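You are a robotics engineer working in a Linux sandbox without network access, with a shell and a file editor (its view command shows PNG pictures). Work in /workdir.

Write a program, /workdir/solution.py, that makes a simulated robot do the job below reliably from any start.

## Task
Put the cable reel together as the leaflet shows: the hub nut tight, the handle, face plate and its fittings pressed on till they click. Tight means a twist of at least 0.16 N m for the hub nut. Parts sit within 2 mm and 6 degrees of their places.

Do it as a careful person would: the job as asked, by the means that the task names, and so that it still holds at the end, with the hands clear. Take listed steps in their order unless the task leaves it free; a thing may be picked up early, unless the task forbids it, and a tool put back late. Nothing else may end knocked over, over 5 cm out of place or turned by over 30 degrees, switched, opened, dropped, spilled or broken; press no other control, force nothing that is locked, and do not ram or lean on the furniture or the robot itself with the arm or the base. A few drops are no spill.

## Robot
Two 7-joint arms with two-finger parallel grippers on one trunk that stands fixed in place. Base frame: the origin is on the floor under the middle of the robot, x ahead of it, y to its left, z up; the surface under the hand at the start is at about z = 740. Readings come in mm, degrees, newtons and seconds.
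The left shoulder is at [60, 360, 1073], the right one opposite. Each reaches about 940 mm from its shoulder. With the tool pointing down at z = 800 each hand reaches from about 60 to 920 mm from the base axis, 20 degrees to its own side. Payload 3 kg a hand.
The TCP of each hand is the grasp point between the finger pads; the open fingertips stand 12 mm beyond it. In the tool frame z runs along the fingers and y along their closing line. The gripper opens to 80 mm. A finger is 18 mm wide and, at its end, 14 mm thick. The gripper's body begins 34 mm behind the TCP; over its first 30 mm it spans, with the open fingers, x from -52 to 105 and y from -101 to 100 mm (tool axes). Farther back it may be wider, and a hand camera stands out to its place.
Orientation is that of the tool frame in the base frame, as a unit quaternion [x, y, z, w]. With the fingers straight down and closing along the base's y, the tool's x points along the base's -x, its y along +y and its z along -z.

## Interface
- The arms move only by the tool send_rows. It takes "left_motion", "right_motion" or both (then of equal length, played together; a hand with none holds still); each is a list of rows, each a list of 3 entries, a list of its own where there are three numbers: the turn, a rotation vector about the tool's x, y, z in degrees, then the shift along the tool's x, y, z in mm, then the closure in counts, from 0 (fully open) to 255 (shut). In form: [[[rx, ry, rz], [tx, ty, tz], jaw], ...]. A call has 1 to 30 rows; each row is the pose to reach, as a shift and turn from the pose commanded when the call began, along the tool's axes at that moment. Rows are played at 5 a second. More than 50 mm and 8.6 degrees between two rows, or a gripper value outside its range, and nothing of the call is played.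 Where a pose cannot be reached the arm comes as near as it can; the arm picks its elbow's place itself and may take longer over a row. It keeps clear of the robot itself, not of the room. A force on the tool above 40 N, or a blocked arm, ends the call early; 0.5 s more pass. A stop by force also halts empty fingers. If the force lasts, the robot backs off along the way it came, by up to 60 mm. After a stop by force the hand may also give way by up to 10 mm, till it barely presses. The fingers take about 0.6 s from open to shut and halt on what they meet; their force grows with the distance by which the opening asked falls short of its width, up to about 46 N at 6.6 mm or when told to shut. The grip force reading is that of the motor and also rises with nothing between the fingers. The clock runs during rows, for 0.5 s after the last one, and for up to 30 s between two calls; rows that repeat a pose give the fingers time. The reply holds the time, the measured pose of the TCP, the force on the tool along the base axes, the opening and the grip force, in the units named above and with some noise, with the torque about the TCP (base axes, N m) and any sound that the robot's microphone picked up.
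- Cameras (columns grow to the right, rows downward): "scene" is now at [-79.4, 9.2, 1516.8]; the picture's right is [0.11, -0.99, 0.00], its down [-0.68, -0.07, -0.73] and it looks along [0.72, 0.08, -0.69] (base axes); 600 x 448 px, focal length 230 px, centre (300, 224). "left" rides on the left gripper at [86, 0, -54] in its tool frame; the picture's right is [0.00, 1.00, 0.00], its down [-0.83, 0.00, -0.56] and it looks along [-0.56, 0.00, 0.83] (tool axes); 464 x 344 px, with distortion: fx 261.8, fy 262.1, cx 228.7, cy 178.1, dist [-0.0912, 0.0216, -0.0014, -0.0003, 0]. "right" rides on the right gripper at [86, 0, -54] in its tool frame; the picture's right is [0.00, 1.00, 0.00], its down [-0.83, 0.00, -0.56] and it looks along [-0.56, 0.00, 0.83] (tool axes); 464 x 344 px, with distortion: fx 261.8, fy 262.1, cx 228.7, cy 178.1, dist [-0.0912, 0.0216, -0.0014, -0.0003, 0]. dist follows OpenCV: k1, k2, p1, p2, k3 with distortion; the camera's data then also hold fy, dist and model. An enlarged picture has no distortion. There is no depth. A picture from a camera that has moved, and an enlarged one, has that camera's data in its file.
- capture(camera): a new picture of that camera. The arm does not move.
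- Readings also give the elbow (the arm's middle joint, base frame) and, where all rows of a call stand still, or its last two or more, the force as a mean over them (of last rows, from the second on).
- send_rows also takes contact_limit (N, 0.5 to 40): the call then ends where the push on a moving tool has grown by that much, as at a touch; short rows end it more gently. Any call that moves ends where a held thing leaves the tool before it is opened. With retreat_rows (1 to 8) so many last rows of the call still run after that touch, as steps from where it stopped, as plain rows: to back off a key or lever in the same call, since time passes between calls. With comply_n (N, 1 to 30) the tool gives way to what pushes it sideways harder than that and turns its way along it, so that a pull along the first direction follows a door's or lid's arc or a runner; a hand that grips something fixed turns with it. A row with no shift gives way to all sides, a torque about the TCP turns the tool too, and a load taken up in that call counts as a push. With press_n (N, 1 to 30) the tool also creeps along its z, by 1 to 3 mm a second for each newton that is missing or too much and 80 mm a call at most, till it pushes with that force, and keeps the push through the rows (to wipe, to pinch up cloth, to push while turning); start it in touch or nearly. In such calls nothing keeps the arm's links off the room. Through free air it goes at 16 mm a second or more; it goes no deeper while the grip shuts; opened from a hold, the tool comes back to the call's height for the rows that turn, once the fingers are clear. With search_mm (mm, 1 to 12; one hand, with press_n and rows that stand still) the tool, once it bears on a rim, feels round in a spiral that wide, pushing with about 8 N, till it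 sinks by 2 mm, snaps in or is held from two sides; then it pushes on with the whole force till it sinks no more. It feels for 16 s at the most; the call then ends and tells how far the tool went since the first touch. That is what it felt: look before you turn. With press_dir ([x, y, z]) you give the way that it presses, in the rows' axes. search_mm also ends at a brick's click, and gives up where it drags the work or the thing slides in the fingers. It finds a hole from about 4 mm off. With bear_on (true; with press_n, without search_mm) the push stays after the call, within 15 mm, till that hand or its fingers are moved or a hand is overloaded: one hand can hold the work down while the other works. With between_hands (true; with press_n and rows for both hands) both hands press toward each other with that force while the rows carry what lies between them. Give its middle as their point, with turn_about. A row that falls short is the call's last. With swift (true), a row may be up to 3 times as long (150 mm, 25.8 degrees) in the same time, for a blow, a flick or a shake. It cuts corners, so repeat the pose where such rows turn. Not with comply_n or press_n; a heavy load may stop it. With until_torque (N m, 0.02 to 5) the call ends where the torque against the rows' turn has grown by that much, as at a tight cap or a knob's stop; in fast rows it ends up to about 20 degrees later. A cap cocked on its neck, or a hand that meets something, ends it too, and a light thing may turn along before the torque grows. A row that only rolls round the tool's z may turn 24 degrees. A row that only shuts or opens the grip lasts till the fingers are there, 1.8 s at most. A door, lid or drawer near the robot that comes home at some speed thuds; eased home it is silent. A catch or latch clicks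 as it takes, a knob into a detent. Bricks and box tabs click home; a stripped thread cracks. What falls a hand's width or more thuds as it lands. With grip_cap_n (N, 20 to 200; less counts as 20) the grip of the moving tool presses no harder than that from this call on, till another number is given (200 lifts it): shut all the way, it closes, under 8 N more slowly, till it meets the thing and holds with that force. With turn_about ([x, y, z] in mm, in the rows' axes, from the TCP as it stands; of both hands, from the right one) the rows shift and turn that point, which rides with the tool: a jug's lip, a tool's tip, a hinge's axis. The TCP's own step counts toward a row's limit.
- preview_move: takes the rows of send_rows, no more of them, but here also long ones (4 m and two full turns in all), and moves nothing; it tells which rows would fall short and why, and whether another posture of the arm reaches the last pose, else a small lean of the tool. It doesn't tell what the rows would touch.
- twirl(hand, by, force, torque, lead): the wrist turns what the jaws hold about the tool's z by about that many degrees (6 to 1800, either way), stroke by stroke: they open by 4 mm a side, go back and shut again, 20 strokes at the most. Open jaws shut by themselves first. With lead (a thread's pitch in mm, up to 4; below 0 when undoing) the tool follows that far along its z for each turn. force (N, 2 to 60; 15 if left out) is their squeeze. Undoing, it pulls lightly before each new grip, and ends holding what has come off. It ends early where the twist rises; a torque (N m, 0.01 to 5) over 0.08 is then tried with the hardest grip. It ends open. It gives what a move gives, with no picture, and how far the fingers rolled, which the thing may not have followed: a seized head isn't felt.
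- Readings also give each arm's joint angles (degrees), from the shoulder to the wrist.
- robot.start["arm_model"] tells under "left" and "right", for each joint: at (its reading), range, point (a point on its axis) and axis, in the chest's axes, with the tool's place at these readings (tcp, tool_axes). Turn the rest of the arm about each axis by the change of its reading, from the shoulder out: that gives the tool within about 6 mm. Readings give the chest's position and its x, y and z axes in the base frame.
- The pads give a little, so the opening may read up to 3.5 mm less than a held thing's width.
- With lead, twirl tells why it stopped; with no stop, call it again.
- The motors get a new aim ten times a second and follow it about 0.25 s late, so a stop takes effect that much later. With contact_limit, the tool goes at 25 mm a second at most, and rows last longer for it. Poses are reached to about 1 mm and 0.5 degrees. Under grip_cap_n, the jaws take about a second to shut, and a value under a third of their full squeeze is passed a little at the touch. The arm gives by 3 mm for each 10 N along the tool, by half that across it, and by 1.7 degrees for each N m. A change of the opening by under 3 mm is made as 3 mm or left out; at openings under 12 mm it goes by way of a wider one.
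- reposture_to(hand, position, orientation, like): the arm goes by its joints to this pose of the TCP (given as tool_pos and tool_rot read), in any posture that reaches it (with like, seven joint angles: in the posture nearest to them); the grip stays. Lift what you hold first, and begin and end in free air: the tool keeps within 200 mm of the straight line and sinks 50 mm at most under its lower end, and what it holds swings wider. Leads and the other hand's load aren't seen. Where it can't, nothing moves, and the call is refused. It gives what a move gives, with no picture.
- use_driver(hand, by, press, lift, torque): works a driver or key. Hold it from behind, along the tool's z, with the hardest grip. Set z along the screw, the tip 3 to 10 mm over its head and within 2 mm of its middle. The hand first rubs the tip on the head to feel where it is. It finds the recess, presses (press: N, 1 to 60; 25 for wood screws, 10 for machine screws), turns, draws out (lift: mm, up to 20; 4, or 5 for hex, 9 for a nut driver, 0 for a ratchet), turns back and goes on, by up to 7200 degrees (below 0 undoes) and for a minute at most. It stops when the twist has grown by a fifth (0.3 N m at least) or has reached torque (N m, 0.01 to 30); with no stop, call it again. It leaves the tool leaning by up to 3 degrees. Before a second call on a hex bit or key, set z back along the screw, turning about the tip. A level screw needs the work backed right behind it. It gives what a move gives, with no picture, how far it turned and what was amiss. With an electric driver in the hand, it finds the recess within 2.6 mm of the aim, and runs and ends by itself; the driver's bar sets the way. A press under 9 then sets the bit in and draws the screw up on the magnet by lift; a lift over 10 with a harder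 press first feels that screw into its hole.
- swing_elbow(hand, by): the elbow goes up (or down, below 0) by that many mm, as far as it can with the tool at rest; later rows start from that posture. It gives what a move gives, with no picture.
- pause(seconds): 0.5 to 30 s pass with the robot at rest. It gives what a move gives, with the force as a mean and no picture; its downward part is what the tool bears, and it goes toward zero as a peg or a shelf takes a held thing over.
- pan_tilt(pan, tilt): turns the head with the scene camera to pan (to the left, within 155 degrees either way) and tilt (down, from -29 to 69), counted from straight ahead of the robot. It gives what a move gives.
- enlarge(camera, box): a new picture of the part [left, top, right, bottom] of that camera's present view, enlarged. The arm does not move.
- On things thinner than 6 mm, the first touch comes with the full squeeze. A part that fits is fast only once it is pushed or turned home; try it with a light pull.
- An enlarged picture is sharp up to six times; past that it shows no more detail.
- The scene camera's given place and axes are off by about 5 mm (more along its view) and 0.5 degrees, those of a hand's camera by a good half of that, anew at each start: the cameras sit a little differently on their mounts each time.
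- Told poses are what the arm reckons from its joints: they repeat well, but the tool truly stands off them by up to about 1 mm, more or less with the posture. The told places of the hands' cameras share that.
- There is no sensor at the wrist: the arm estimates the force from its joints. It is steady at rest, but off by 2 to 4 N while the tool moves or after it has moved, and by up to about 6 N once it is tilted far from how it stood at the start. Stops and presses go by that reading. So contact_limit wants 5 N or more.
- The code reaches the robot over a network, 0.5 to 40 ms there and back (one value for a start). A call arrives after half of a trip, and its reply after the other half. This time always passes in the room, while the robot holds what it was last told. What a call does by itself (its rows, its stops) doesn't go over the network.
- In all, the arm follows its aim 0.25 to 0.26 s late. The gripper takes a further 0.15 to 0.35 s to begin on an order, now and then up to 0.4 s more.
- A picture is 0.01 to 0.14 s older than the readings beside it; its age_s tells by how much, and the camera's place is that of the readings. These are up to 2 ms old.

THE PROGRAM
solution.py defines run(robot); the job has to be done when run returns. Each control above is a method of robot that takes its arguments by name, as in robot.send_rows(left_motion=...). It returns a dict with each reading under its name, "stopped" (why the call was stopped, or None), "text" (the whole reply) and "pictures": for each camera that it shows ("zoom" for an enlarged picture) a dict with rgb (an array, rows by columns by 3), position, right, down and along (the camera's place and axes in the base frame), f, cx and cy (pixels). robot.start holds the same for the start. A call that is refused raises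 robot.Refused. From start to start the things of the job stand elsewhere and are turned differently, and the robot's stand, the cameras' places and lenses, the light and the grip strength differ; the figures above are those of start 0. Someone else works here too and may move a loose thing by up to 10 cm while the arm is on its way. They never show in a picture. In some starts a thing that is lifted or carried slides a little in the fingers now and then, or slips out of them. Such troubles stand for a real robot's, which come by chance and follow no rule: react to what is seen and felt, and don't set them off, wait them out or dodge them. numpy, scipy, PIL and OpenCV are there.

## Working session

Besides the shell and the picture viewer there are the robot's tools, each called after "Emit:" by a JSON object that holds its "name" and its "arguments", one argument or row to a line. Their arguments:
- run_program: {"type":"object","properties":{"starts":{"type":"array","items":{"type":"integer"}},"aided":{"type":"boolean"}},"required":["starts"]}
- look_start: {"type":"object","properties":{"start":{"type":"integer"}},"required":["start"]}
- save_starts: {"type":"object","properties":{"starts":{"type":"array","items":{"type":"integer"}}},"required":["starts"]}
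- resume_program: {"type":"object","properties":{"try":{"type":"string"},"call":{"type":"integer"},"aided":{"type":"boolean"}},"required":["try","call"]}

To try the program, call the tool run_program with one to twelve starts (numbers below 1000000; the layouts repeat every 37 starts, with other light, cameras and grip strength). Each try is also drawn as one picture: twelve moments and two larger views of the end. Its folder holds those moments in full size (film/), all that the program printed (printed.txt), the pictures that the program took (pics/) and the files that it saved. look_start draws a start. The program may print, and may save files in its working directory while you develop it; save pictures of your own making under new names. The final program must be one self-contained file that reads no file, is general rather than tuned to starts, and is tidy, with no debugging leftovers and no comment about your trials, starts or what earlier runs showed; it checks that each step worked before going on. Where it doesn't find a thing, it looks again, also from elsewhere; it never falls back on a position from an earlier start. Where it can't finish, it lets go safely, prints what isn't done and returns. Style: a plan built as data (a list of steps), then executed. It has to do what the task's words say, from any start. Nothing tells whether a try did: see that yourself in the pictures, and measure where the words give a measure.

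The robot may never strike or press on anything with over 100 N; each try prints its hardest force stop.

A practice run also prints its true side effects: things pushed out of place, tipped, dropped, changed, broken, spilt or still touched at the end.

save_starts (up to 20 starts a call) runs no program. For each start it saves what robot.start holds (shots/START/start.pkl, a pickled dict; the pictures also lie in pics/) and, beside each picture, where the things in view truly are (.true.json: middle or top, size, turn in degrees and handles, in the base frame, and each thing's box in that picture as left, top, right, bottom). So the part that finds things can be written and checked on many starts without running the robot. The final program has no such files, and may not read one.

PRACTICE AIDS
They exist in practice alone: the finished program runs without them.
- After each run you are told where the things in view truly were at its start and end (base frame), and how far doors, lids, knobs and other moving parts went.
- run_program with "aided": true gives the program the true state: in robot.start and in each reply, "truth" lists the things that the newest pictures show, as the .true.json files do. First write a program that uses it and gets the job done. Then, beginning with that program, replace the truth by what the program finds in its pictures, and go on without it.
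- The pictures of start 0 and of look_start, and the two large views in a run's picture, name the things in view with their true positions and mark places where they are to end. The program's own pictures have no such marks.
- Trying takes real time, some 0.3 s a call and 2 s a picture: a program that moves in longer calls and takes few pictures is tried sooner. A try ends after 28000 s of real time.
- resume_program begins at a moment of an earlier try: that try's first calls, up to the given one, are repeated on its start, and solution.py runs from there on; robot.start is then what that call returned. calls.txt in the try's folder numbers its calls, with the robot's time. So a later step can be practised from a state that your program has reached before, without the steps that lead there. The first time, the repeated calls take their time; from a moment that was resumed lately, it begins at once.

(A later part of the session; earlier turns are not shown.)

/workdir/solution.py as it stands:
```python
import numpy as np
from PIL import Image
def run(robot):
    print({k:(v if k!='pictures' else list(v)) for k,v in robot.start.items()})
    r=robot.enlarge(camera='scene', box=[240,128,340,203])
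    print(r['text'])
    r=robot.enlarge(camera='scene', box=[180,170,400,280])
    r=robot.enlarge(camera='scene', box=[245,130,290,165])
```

View /workdir/w/m.png

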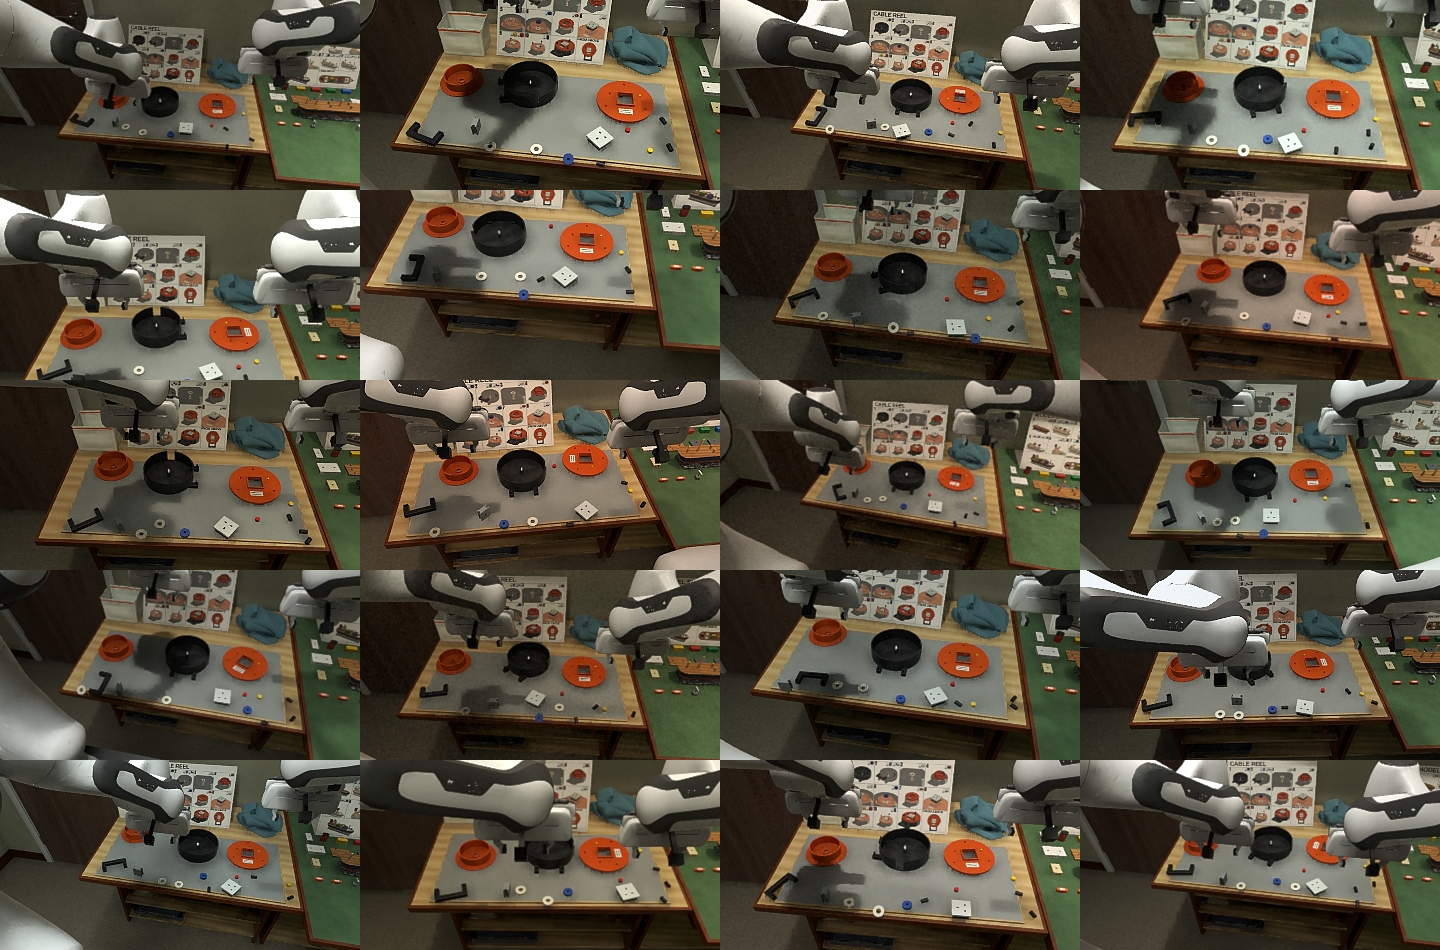

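```bash
cd /workdir; cat > explib.py <<'EOF'
import numpy as np, pickle, json
from scipy.spatial.transform import Rotation as Rot
from PIL import Image
def down(yaw=0., lean=0.):
    """tool down; yaw=0: camera on the robot's side; lean>0 turns about tool y"""
    R0=np.diag([-1.,1,-1])
    return Rot.from_euler('z',yaw,degrees=True).as_matrix()@R0@Rot.from_euler('y',lean,degrees=True).as_matrix()
class Arm:
    def __init__(s,robot,side,st):
        s.r=robot;s.side=side;s.st=st;s.jaw=0
    @property
    def p(s): return np.array(s.st['last'][s.side+'_tool_pos'],float)
    @property
    def R(s): return Rot.from_quat(s.st['last'][s.side+'_tool_rot']).as_matrix()
    def go(s,p,R=None,jaw=None,step=45,**kw):
        R=s.R if R is None else R
        if jaw is not None: s.jaw=jaw
        for _ in range(4):
            d=s.R.T@(np.array(p,float)-s.p); w=Rot.from_matrix(s.R.T@R).as_rotvec(degrees=True)
            n=int(max(1,np.ceil(np.linalg.norm(d)/step),np.ceil(np.linalg.norm(w)/8)))
            rows=[[list(w*k/n),list(d*k/n),s.jaw] for k in range(1,min(n,30)+1)]
            r=s.r.send_rows(**{s.side+'_motion':rows},**kw); s.st['last']=r
            if n<=30 or r['stopped']: break
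        e=np.linalg.norm(s.p-p)
        if e>2 or r['stopped']: print('go',s.side,np.round(p),'err',round(e,1),r['stopped'], r['text'][:300] if e>2 else '')
        return r
    def look(s,target,dist,yaw,elev=56.,**kw):
        R=down(yaw,0)@Rot.from_euler('y',-(56-elev),degrees=True).as_matrix()
        al=R@np.array([-0.56,0,0.83]); c=np.array(target)-al*dist
        return s.go(c-R@np.array([86,0,-54.]),R,**kw)
def save(pic,name):
    Image.fromarray(pic['rgb']).save(name+'.png')
    json.dump({k:(v if not hasattr(v,'tolist') else v.tolist()) for k,v in pic.items() if k!='rgb'},open(name+'.json','w'))
EOF
cat explib.py > solution.py; cat >> solution.py <<'EOF'
def run(robot):
    st={'last':robot.start}
    L=Arm(robot,'left',st);Rr=Arm(robot,'right',st)
    r=L.go([450,450,1100],down(0))
    print(r['text']); print(r.keys(), list(r['pictures']))
    r=Rr.go([450,-400,1100],down(0))
    r=robot.pan_tilt(pan=3,tilt=35); print(r['text'], list(r['pictures']))
    p=robot.capture(camera='scene'); print(p.keys(), p['text'])
    # leaflet by hand camera
    r=L.look([916,68,880],330,0,elev=25)
    p=robot.capture(camera='left')['pictures']['left']; save(p,'leaf')
    for i in range(3):
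      for j in range(2):
        x0=60+i*115; y0=70+j*110
        z=robot.enlarge(camera='left',box=[x0,y0,x0+140,y0+120])['pictures']['zoom']; save(z,f'leaf{i}{j}')
    print({k:v for k,v in z.items() if k!='rgb'}, z['rgb'].shape)
EOF
```

```text
(no output)
```

Emit:
{"name": "run_program", "arguments": {
  "starts": [11]
}}

```text
start 11: the program ran to its end; ended at 9 s after 12 calls; force stops 0; side effects: none; picture: runs/003_start11/film.png
truly, at the start (base frame, mm): reel shell middle [616.0, 31.0, 775.0], turned -81.0 degrees; lead guide middle [416.0, 223.0, 770.0], turned 126.0 degrees; nylon washer middle [407.0, 165.0, 753.0], turned 158.0 degrees; nylon washer middle [415.0, 100.0, 753.0], turned -90.0 degrees; winding drum middle [660.0, 262.0, 768.0], turned 66.0 degrees; carrying handle middle [445.0, 363.0, 758.0], turned 28.0 degrees; hub nut middle [364.0, -6.0, 753.0], turned 78.0 degrees; face plate middle [653.0, -207.0, 762.0], turned -87.0 degrees; socket module middle [430.0, -34.0, 761.0], turned -90.0 degrees; reset cap middle [516.0, -130.0, 754.0], turned 53.0 degrees; pilot lens middle [527.0, -251.0, 754.0], turned -156.0 degrees; winding peg middle [597.0, -356.0, 756.0], turned -9.0 degrees; grey work board middle [550.0, 20.0, 744.0], turned -90.0 degrees; lifeboat middle [525.0, -530.0, 746.0], turned -90.0 degrees; reel leaflet middle [916.0, 68.0, 873.0], turned -92.0 degrees; cabin block middle [625.0, -535.0, 747.0], turned -90.0 degrees
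truly, at the end (base frame, mm): reel shell middle [616.0, 31.0, 775.0], turned -81.0 degrees; lead guide middle [416.0, 223.0, 770.0], turned 126.0 degrees; nylon washer middle [407.0, 165.0, 753.0], turned 158.0 degrees; nylon washer middle [415.0, 100.0, 753.0], turned -90.0 degrees; winding drum middle [660.0, 262.0, 768.0], turned 66.0 degrees; carrying handle middle [445.0, 363.0, 758.0], turned 28.0 degrees; hub nut middle [364.0, -6.0, 753.0], turned 78.0 degrees; face plate middle [653.0, -207.0, 762.0], turned -87.0 degrees; socket module middle [430.0, -34.0, 761.0], turned -90.0 degrees; reset cap middle [516.0, -130.0, 754.0], turned 53.0 degrees; pilot lens middle [527.0, -251.0, 754.0], turned -156.0 degrees; winding peg middle [354.0, 78.0, 747.0], turned 166.0 degrees; winding peg middle [597.0, -356.0, 756.0], turned -9.0 degrees; winding peg middle [407.0, -391.0, 747.0], turned -6.0 degrees; reel leaflet middle [916.0, 68.0, 873.0], turned -92.0 degrees; grey work board middle [550.0, 20.0, 744.0], turned -90.0 degrees
t: 2.3
left_tool_pos: [450.1, 450.3, 1100.1]
left_tool_rot: [-0.001, 1.0, -0.001, 0.0]
left_force: [-0.3, 0.8, 1.7]
left_moment: [-0.15, -0.1, -0.09]
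left_finger_gap: 80.0
left_grip_force: 0.0
left_joint angles: [2.3, -28.0, -13.8, 141.7, -6.9, 65.8, -7.0]
left_elbow: [-16.9, 382.9, 1390.1]
right_tool_pos: [529.9, -265.8, 1034.4]
right_tool_rot: [0.0, 1.0, 0.0, 0.0]
right_force: [-0.1, -1.1, 0.1]
right_moment: [0.2, -0.06, -0.09]
right_finger_gap: 80.0
right_grip_force: 0.1
right_joint angles: [6.1, -9.2, 5.1, 134.8, 1.0, 54.4, 10.6]
right_elbow: [90.1, -349.2, 1397.8]
left joints allow a turn about the tool's z of: [250.0, -190.0]
chest position: [-0.4, 0.1, 1072.9]
chest axes: [[1.0, 0.0002, 0.0001], [-0.0002, 1.0, -0.0001], [-0.0001, 0.0001, 1.0]]
head pan, tilt: [0.5, 50.3]
dict_keys(['stopped', 'text', 't', 'left_tool_pos', 'left_tool_rot', 'left_force', 'left_moment', 'left_finger_gap', 'left_grip_force', 'left_joint angles', 'left_elbow', 'right_tool_pos', 'right_tool_rot', 'right_force', 'right_moment', 'right_finger_gap', 'right_grip_force', 'right_joint angles', 'right_elbow', "left joints allow a turn about the tool's z of", 'chest position', 'chest axes', 'head pan, tilt', 'pictures']) []
t: 5.5
left_tool_pos: [450.1, 449.9, 1099.9]
left_tool_rot: [-0.001, 1.0, 0.0, 0.0]
left_force: [0.1, 1.3, 1.7]
left_moment: [-0.23, 0.02, -0.11]
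left_finger_gap: 80.0
left_grip_force: 0.0
left_joint angles: [2.3, -28.0, -13.7, 141.7, -7.0, 65.8, -6.9]
left_elbow: [-16.9, 382.9, 1390.1]
right_tool_pos: [451.0, -399.6, 1100.2]
right_tool_rot: [0.0, 1.0, 0.0, 0.0]
right_force: [0.7, 0.2, 0.0]
right_moment: [0.01, 0.1, -0.03]
right_finger_gap: 80.0
right_grip_force: 0.1
right_joint angles: [-0.7, -28.7, -4.6, 142.9, -2.4, 65.7, -3.7]
right_elbow: [-20.0, -365.9, 1390.1]
chest position: [-0.3, 0.0, 1072.9]
chest axes: [[1.0, 0.0, 0.0], [0.0, 1.0, 0.0], [0.0, 0.0, 1.0]]
head pan, tilt: [3.1, 34.9] []
dict_keys(['stopped', 'text', 'taken', 'pictures']) taken
{'position': array([ 614. ,   66.5, 1019.1]), 'right': array([8.0e-04, 1.0e+00, 2.9e-03]), 'down': array([ 0.4184, -0.003 ,  0.9083]), 'along': array([ 9.083e-01,  6.000e-04, -4.184e-01]), 'f': 705.7, 'cx': -142.4, 'cy': -5.3, 'age_s': 0.029} (348, 464, 3)
```

```bash
cd /workdir; ls runs/003_start11 ; ls; cat > mont.py <<'EOF'
import sys,numpy as np
from PIL import Image,ImageDraw
def mont(out,cols,files,scale=1.0,gamma=1.0):
    ims=[Image.open(f).convert('RGB') for f in files]
    ims=[i.resize((int(i.width*scale),int(i.height*scale)),Image.LANCZOS) for i in ims]
    w=max(i.width for i in ims);h=max(i.height for i in ims);rows=-(-len(ims)//cols)
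    M=Image.new('RGB',(w*cols,h*rows))
    for k,i in enumerate(ims):
        if gamma!=1: i=Image.fromarray((255*(np.array(i)/255.)**gamma).astype('uint8'))
        ImageDraw.Draw(i).text((3,3),files[k].split('/')[-1],fill=(255,255,0)); M.paste(i,(k%cols*w,k//cols*h))
    M.save(out)
if __name__=='__main__':
    a=sys.argv[1:]
    mont('w/m.png',int(a[0]),a[3:],float(a[1]),float(a[2]))
EOF
find . -name 'leaf*' | head -3
```

```text
calls.txt
film
film.png
leaf.json
leaf.png
leaf00.json
leaf00.png
leaf01.json
leaf01.png
leaf10.json
leaf10.png
leaf11.json
leaf11.png
leaf20.json
leaf20.png
leaf21.json
leaf21.png
pics
printed.txt
solution.py
explib.py
pics
runs
shots
solution.py
start0
w
./runs/003_start11/leaf21.json
./runs/003_start11/leaf00.png
./runs/003_start11/leaf.json
```

```bash
cd /workdir; R=runs/003_start11; python3 mont.py 3 1.2 0.8 $R/leaf{00,10,20,01,11,21}.png $R/leaf.png
```

```text
(no output)
```

View /workdir/w/m.png

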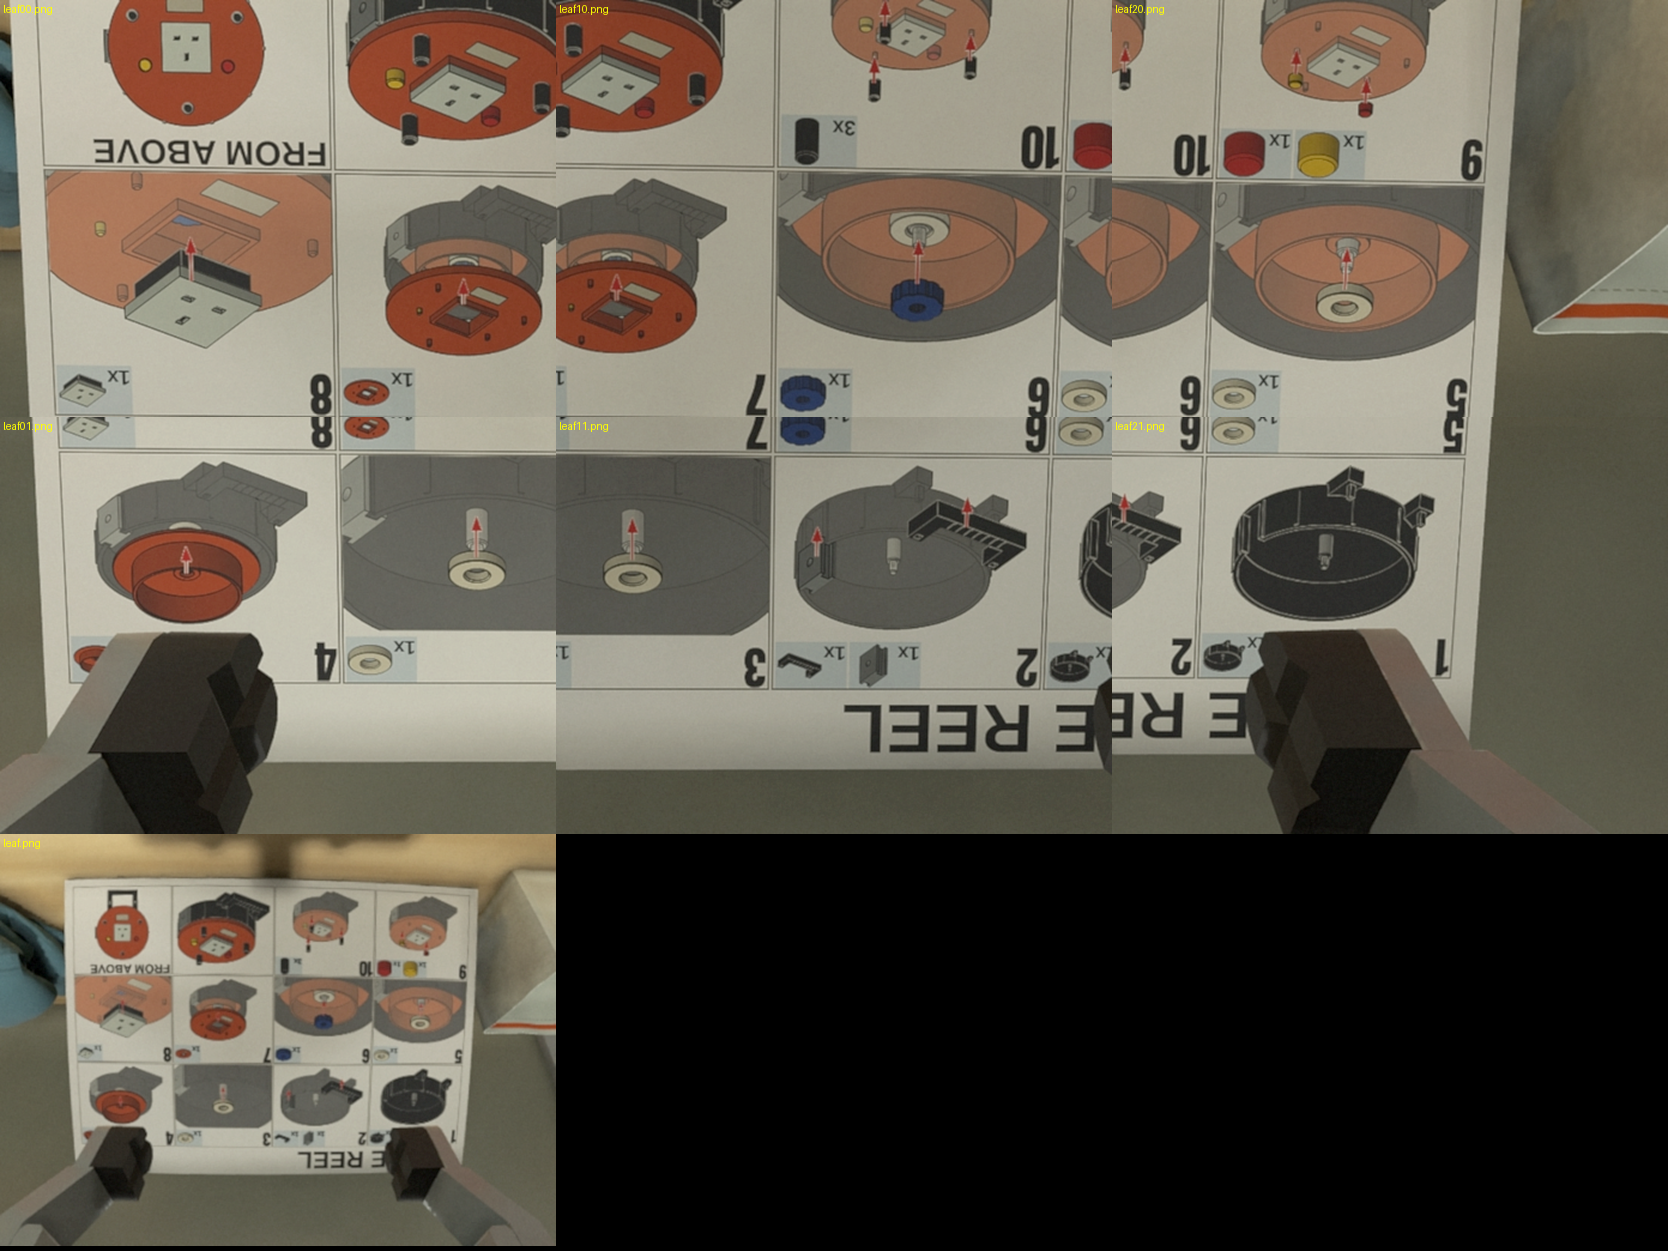

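```bash
cd /workdir; cat explib.py > solution.py; cat >> solution.py <<'EOF'
def proj(p,X):
    d=np.array(X,float)-p['position']; z=d@p['along']
    return p['cx']+p['f']*(d@p['right'])/z, p['cy']+p['f']*(d@p['down'])/z, z
def run(robot):
    st={'last':robot.start}
    L=Arm(robot,'left',st);Rr=Arm(robot,'right',st)
    r=L.go([450,450,1100],down(0))
    r=Rr.go([450,-400,1100],down(0))
    r=L.look([916,68,880],330,0,elev=25)
    for n,(x,y) in dict(top=(100,75),fin=(185,75),p10=(270,75),p9=(350,75),p2=(268,222),p1=(345,222),p7=(185,150),p8=(102,150)).items():
        z=robot.enlarge(camera='left',box=[x-52,y-39,x+52,y+39])['pictures']['zoom']; z['rgb']=z['rgb'][::-1,::-1]; save(z,'L'+n)
    def shots(A,name,c,size,dist,views):
        for k,(yaw,el) in enumerate(views):
            A.look(c,dist,yaw,el)
            p=robot.capture(camera=A.side)['pictures'][A.side]
            u,v,z=proj(p,c); h=size*p['f']/z/2
            box=[max(0,u-h*4/3),max(0,v-h),min(464,u+h*4/3),min(344,v+h)]
            save(robot.enlarge(camera=A.side,box=box)['pictures']['zoom'],f'{name}{k}')
    L.go([500,300,1000],down(0))
    shots(L,'handle',[445,363,758],110,200,[(0,56),(0,90),(-60,45),(60,45)])
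    shots(L,'guide',[416,223,770],65,170,[(0,56),(0,90),(-60,45),(-120,45),(60,45)])
    shots(L,'washer',[407,165,753],50,170,[(0,56),(0,90)])
    shots(L,'drum',[660,262,768],170,220,[(0,56),(0,90)])
    shots(L,'shell',[616,31,775],230,260,[(0,56),(0,90),(-60,45),(-120,45),(50,45)])
    shots(L,'lug',[515,15,775],100,190,[(0,50),(0,90),(-70,45)])
    shots(L,'slot',[630,-62,780],80,190,[(-80,45),(0,90),(0,50)])
    shots(L,'axle',[616,31,775],60,190,[(0,45),(0,90)])
    L.go([450,450,1100],down(0))
    shots(Rr,'nut',[364,-6,753],50,170,[(0,56),(90,56),(0,90)])
    shots(Rr,'socket',[430,-34,761],80,170,[(0,40),(90,40),(0,90)])
    shots(Rr,'cap',[516,-130,754],30,170,[(0,45),(0,90)])
    shots(Rr,'lens',[527,-251,754],30,170,[(0,45),(0,90)])
    shots(Rr,'plate',[653,-207,762],200,230,[(0,40),(90,40),(0,90)])
    shots(Rr,'peg',[597,-356,756],40,170,[(0,45),(90,45),(150,45),(0,90)])
EOF
```

```text
(no output)
```

Emit:
{"name": "run_program", "arguments": {
  "starts": [11],
  "aided": true
}}

```text
start 11: the program crashed; ended at 40 s after 54 calls; force stops 0; side effects: none; picture: runs/004_start11/film.png
truly, at the start (base frame, mm): reel shell middle [616.0, 31.0, 775.0], turned -81.0 degrees; lead guide middle [416.0, 223.0, 770.0], turned 126.0 degrees; nylon washer middle [407.0, 165.0, 753.0], turned 158.0 degrees; nylon washer middle [415.0, 100.0, 753.0], turned -90.0 degrees; winding drum middle [660.0, 262.0, 768.0], turned 66.0 degrees; carrying handle middle [445.0, 363.0, 758.0], turned 28.0 degrees; hub nut middle [364.0, -6.0, 753.0], turned 78.0 degrees; face plate middle [653.0, -207.0, 762.0], turned -87.0 degrees; socket module middle [430.0, -34.0, 761.0], turned -90.0 degrees; reset cap middle [516.0, -130.0,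 754.0], turned 53.0 degrees; pilot lens middle [527.0, -251.0, 754.0], turned -156.0 degrees; winding peg middle [597.0, -356.0, 756.0], turned -9.0 degrees; grey work board middle [550.0, 20.0, 744.0], turned -90.0 degrees; lifeboat middle [525.0, -530.0, 746.0], turned -90.0 degrees; reel leaflet middle [916.0, 68.0, 873.0], turned -92.0 degrees; cabin block middle [625.0, -535.0, 747.0], turned -90.0 degrees
truly, at the end (base frame, mm): reel shell middle [616.0, 31.0, 775.0], turned -81.0 degrees; lead guide middle [416.0, 223.0, 770.0], turned 126.0 degrees; nylon washer middle [407.0, 165.0, 753.0], turned 158.0 degrees; nylon washer middle [415.0, 100.0, 753.0], turned -90.0 degrees; winding drum middle [660.0, 262.0, 768.0], turned 66.0 degrees; carrying handle middle [445.0, 363.0, 758.0], turned 28.0 degrees; hub nut middle [364.0, -6.0, 753.0], turned 78.0 degrees; face plate middle [653.0, -207.0, 762.0], turned -87.0 degrees; socket module middle [430.0, -34.0, 761.0], turned -90.0 degrees; reset cap middle [516.0, -130.0, 754.0], turned 53.0 degrees; pilot lens middle [527.0, -251.0, 754.0], turned -156.0 degrees; winding peg middle [597.0, -356.0, 756.0], turned -9.0 degrees; winding peg middle [407.0, -391.0, 747.0], turned -6.0 degrees; grey work board middle [550.0, 20.0, 744.0], turned -90.0 degrees; lifeboat middle [525.0, -530.0, 746.0], turned -90.0 degrees; lifeboat middle [525.0, -600.0, 746.0], turned -90.0 degrees
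6]
left_tool_rot: [-0.555, 0.826, 0.052, 0.077]
left_force: [-0.9, 1.7, 0.8]
left_moment: [-0.31, 0.08, -0.12]
left_finger_gap: 80.0
left_grip_force: 0.0
left_joint angles: [-68.3, 71.9, 88.9, 151.6, -87.5, 82.9, -209.1]
left_elbow: [247.9, 609.0, 1170.1]
le
go left [448. 165. 830.] err 60.5 None t: 37.2
left_tool_pos: [407.0, 202.2, 854.6]
left_tool_rot: [-0.559, 0.824, 0.052, 0.077]
left_force: [-0.2, 1.2, 1.2]
left_moment: [-0.17, 0.07, -0.11]
left_finger_gap: 80.0
left_grip_force: 0.0
left_joint angles: [-68.3, 74.2, 89.0, 151.4, -88.5, 85.0, -208.7]
left_elbow: [249.1, 612.1, 1157.9]
le
go left [623. 262. 897.] err 226.8 None t: 38.1
left_tool_pos: [408.2, 201.9, 854.5]
left_tool_rot: [-0.559, 0.824, 0.052, 0.077]
left_force: [0.0, 0.6, 1.5]
left_moment: [-0.14, 0.07, -0.11]
left_finger_gap: 80.0
left_grip_force: 0.1
left_joint angles: [-68.2, 74.2, 88.9, 151.3, -88.5, 85.0, -208.8]
left_elbow: [250.1, 611.9, 1158.1]
lef
go left [701. 262. 895.] err 299.3 None t: 38.9
left_tool_pos: [410.3, 203.3, 855.5]
left_tool_rot: [-0.563, 0.821, 0.049, 0.074]
left_force: [-0.5, 0.4, 0.1]
left_moment: [-0.18, -0.18, -0.12]
left_finger_gap: 80.0
left_grip_force: 0.0
left_joint angles: [-68.7, 74.4, 89.0, 151.2, -88.4, 84.7, -208.8]
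left_elbow: [246.9, 614.1, 1157.0]
l
go left [556.  31. 937.] err 238.8 None t: 39.7
left_tool_pos: [411.2, 202.2, 855.4]
left_tool_rot: [-0.563, 0.822, 0.049, 0.074]
left_force: [-0.1, 0.2, 0.8]
left_moment: [-0.19, -0.13, -0.1]
left_finger_gap: 80.0
left_grip_force: 0.1
left_joint angles: [-68.4, 74.3, 89.0, 150.9, -88.4, 84.7, -208.8]
left_elbow: [249.1, 612.8, 1157.0]
le
Traceback (most recent call last):
  File "solution.py", line 57, in run
    shots(L,'shell',[616,31,775],230,260,[(0,56),(0,90),(-60,45),(-120,45),(50,45)])
    ~~~~~^^^^^^^^^^^^^^^^^^^^^^^^^^^^^^^^^^^^^^^^^^^^^^^^^^^^^^^^^^^^^^^^^^^^^^^^^^^
  File "solution.py", line 51, in shots
    save(robot.enlarge(camera=A.side,box=box)['pictures']['zoom'],f'{name}{k}')
         ~~~~~~~~~~~~~^^^^^^^^^^^^^^^^^^^^^^^
Refused: -51.132432136687896 is not a number from 0 to 464
```

```bash
cd /workdir; R=runs/004_start11; python3 mont.py 3 1.15 0.7 $R/L{top,fin,p10,p9,p2,p1}.png; cp w/m.png w/m1.png; python3 mont.py 3 1.1 0.55 $R/handle?.png $R/guide?.png
```

```text
(no output)
```

View /workdir/w/m1.png

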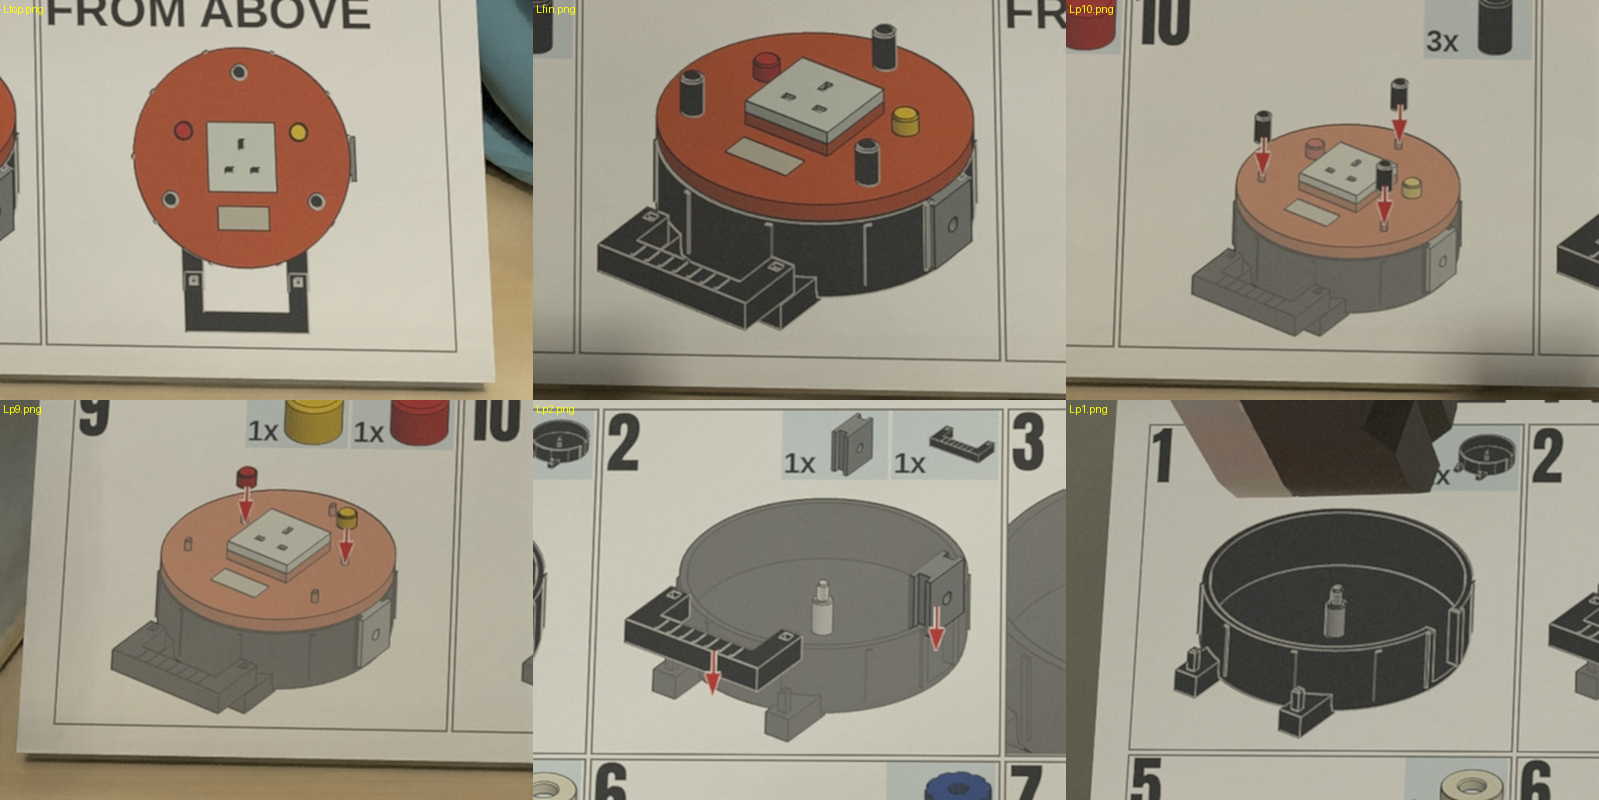

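View /workdir/w/m.png

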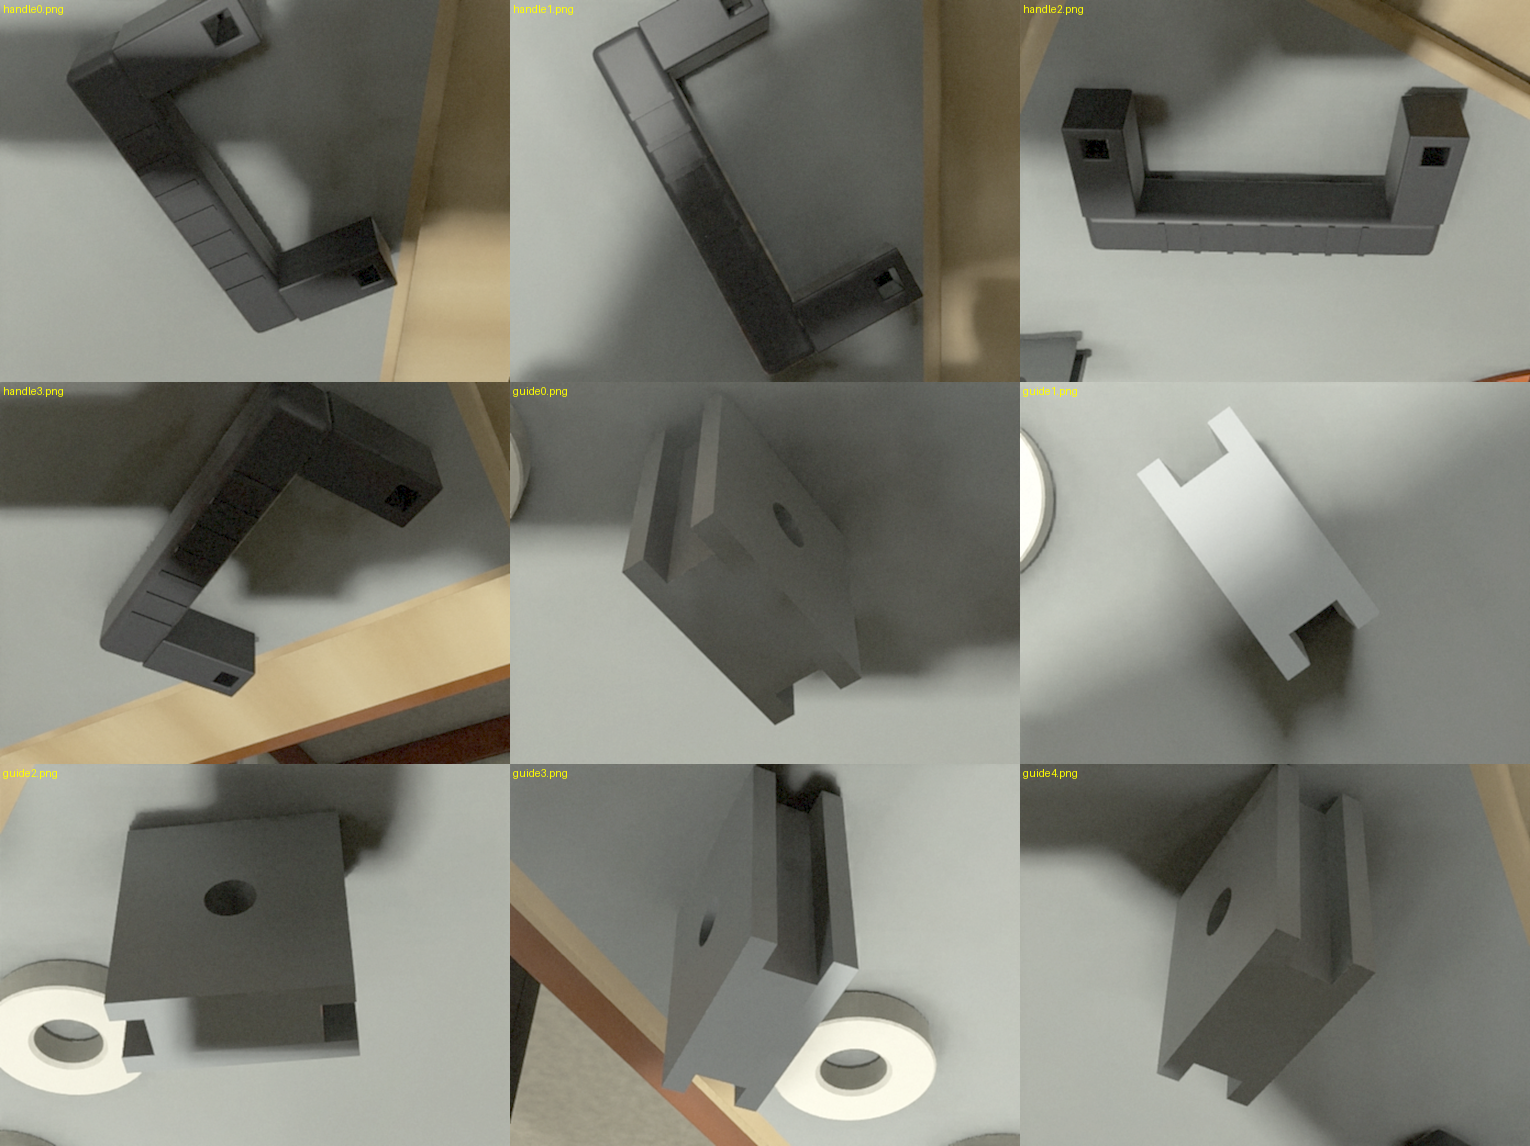

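```bash
cd /workdir; cat explib.py > solution.py; cat >> solution.py <<'EOF'
def proj(p,X):
    d=np.array(X,float)-p['position']; z=d@p['along']
    return p['cx']+p['f']*(d@p['right'])/z, p['cy']+p['f']*(d@p['down'])/z, z
def run(robot):
    st={'last':robot.start}
    L=Arm(robot,'left',st);Rr=Arm(robot,'right',st)
    r=L.go([450,450,1100],down(0))
    r=Rr.go([450,-400,1100],down(0))
    def shots(A,name,c,size,dist,views):
        for k,(yaw,el) in enumerate(views):
            A.look(c,dist,yaw,el)
            p=robot.capture(camera=A.side)['pictures'][A.side]
            u,v,z=proj(p,c); h=size*p['f']/z/2
            box=[max(0,u-h*4/3),max(0,v-h),min(464,u+h*4/3),min(344,v+h)]
            save(robot.enlarge(camera=A.side,box=box)['pictures']['zoom'],f'{name}{k}')
    L.go([500,300,1000],down(0))
    shots(L,'washer',[407,165,753],50,170,[(0,56),(0,90)])
    shots(L,'drum',[660,262,768],170,220,[(0,40),(0,90)])
    shots(L,'shell',[616,31,775],230,260,[(0,56),(0,90),(-60,45),(-120,45)])
    shots(L,'slot',[630,-62,780],80,190,[(-80,45),(0,90),(0,50)])
    shots(L,'lug',[515,15,775],100,190,[(0,50),(0,90),(-70,45)])
    shots(L,'axle',[616,31,775],60,190,[(0,45),(0,90)])
    L.go([450,450,1100],down(0))
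    shots(Rr,'nut',[364,-6,753],50,170,[(0,56),(90,56),(0,90)])
    shots(Rr,'socket',[430,-34,761],80,170,[(0,40),(90,40),(0,90)])
    shots(Rr,'cap',[516,-130,754],30,170,[(0,45),(0,90)])
    shots(Rr,'lens',[527,-251,754],30,170,[(0,45),(0,90)])
    shots(Rr,'plate',[653,-207,762],200,230,[(0,40),(90,40),(0,90)])
    shots(Rr,'peg',[597,-356,756],40,170,[(0,45),(80,40),(0,90),(-80,40)])
    shots(Rr,'pegb',[407,-391,747],40,170,[(0,45),(80,40),(0,90),(-80,40)])
EOF
```

```text
(no output)
```

Emit:
{"name": "run_program", "arguments": {
  "starts": [11],
  "aided": true
}}

```text
start 11: the program ran to its end; ended at 107 s after 115 calls; force stops 0; side effects: none; picture: runs/005_start11/film.png
truly, at the start (base frame, mm): reel shell middle [616.0, 31.0, 775.0], turned -81.0 degrees; lead guide middle [416.0, 223.0, 770.0], turned 126.0 degrees; nylon washer middle [407.0, 165.0, 753.0], turned 158.0 degrees; nylon washer middle [415.0, 100.0, 753.0], turned -90.0 degrees; winding drum middle [660.0, 262.0, 768.0], turned 66.0 degrees; carrying handle middle [445.0, 363.0, 758.0], turned 28.0 degrees; hub nut middle [364.0, -6.0, 753.0], turned 78.0 degrees; face plate middle [653.0, -207.0, 762.0], turned -87.0 degrees; socket module middle [430.0, -34.0, 761.0], turned -90.0 degrees; reset cap middle [516.0, -130.0, 754.0], turned 53.0 degrees; pilot lens middle [527.0, -251.0, 754.0], turned -156.0 degrees; winding peg middle [597.0, -356.0, 756.0], turned -9.0 degrees; grey work board middle [550.0, 20.0, 744.0], turned -90.0 degrees; lifeboat middle [525.0, -530.0, 746.0], turned -90.0 degrees; reel leaflet middle [916.0, 68.0, 873.0], turned -92.0 degrees; cabin block middle [625.0, -535.0, 747.0], turned -90.0 degrees
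truly, at the end (base frame, mm): reel shell middle [616.0, 31.0, 775.0], turned -81.0 degrees; lead guide middle [416.0, 223.0, 770.0], turned 126.0 degrees; nylon washer middle [407.0, 165.0, 753.0], turned 158.0 degrees; nylon washer middle [415.0, 100.0, 753.0], turned -90.0 degrees; winding drum middle [660.0, 262.0, 768.0], turned 66.0 degrees; carrying handle middle [445.0, 363.0, 758.0], turned 28.0 degrees; hub nut middle [364.0, -6.0, 753.0], turned 78.0 degrees; face plate middle [653.0, -207.0, 762.0], turned -87.0 degrees; socket module middle [430.0, -34.0, 761.0], turned -90.0 degrees; reset cap middle [516.0, -130.0, 754.0], turned 53.0 degrees; winding peg middle [407.0, -391.0, 747.0], turned -6.0 degrees; lifeboat middle [525.0, -530.0, 746.0], turned -90.0 degrees; lifeboat middle [525.0, -600.0, 746.0], turned -90.0 degrees; cabin block middle [625.0, -535.0, 747.0], turned -90.0 degrees; radar mast middle [525.0, -670.0, 758.0], turned -90.0 degrees; long deckhouse middle [720.0, -550.0, 748.0], turned -90.0 degrees
go left [ 500  300 1000] err 2.2 None t: 7.2
left_tool_pos: [498.3, 301.3, 1000.6]
left_tool_rot: [-0.001, 1.0, 0.0, 0.0]
left_force: [-1.0, 1.0, 1.0]
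left_moment: [-0.24, -0.21, -0.16]
left_finger_gap: 80.0
left_grip_force: 0.1
left_joint angles: [10.5, -12.7, -2.8, 144.0, -0.8, 48.6, 8.3]
left_elbow: [72.2, 362.1, 1399.2]
right_tool_p
go left [556.  31. 937.] err 2.8 None t: 18.5
left_tool_pos: [558.1, 31.5, 934.6]
left_tool_rot: [-0.002, 1.0, 0.004, -0.002]
left_force: [-0.5, 1.5, 0.8]
left_moment: [-0.46, -0.28, -0.13]
left_finger_gap: 80.0
left_grip_force: 0.0
left_joint angles: [25.5, 18.2, 8.4, 115.7, -4.0, 46.8, 36.4]
left_elbow: [214.0, 272.9, 1347.9]
right_to
go left [671. -62. 877.] err 16.5 None t: 30.6
left_tool_pos: [658.1, -51.8, 878.0]
left_tool_rot: [0.18, 0.962, -0.017, -0.206]
left_force: [-1.1, 1.3, 0.5]
left_moment: [-0.17, -0.28, -0.05]
left_finger_gap: 80.0
left_grip_force: 0.0
left_joint angles: [29.8, 73.0, 6.1, 27.3, 4.8, 101.2, 11.4]
left_elbow: [338.9, 189.9, 1087.2]
left ha
go left [ 450  450 1100] err 2.8 None t: 46.9
left_tool_pos: [451.6, 447.8, 1100.8]
left_tool_rot: [-0.001, 1.0, 0.002, -0.004]
left_force: [-1.2, 1.6, 1.0]
left_moment: [-0.13, -0.23, -0.05]
left_finger_gap: 80.0
left_grip_force: 0.1
left_joint angles: [10.7, -28.8, -20.7, 141.1, -10.9, 66.9, -3.2]
left_elbow: [-18.0, 404.1, 1386.9]
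ri
```

```bash
cd /workdir; R=runs/005_start11; python3 mont.py 4 1.0 0.5 $R/shell?.png $R/slot?.png $R/axle0.png $R/lug?.png $R/axle1.png; cp w/m.png w/m1.png; python3 mont.py 4 1.0 0.7 $R/drum?.png $R/washer0.png $R/nut?.png $R/socket?.png $R/plate?.png; cp w/m.png w/m2.png;  python3 mont.py 4 0.7 0.5 $R/cap?.png $R/lens?.png $R/peg?.png $R/pegb?.png
```

```text
(no output)
```

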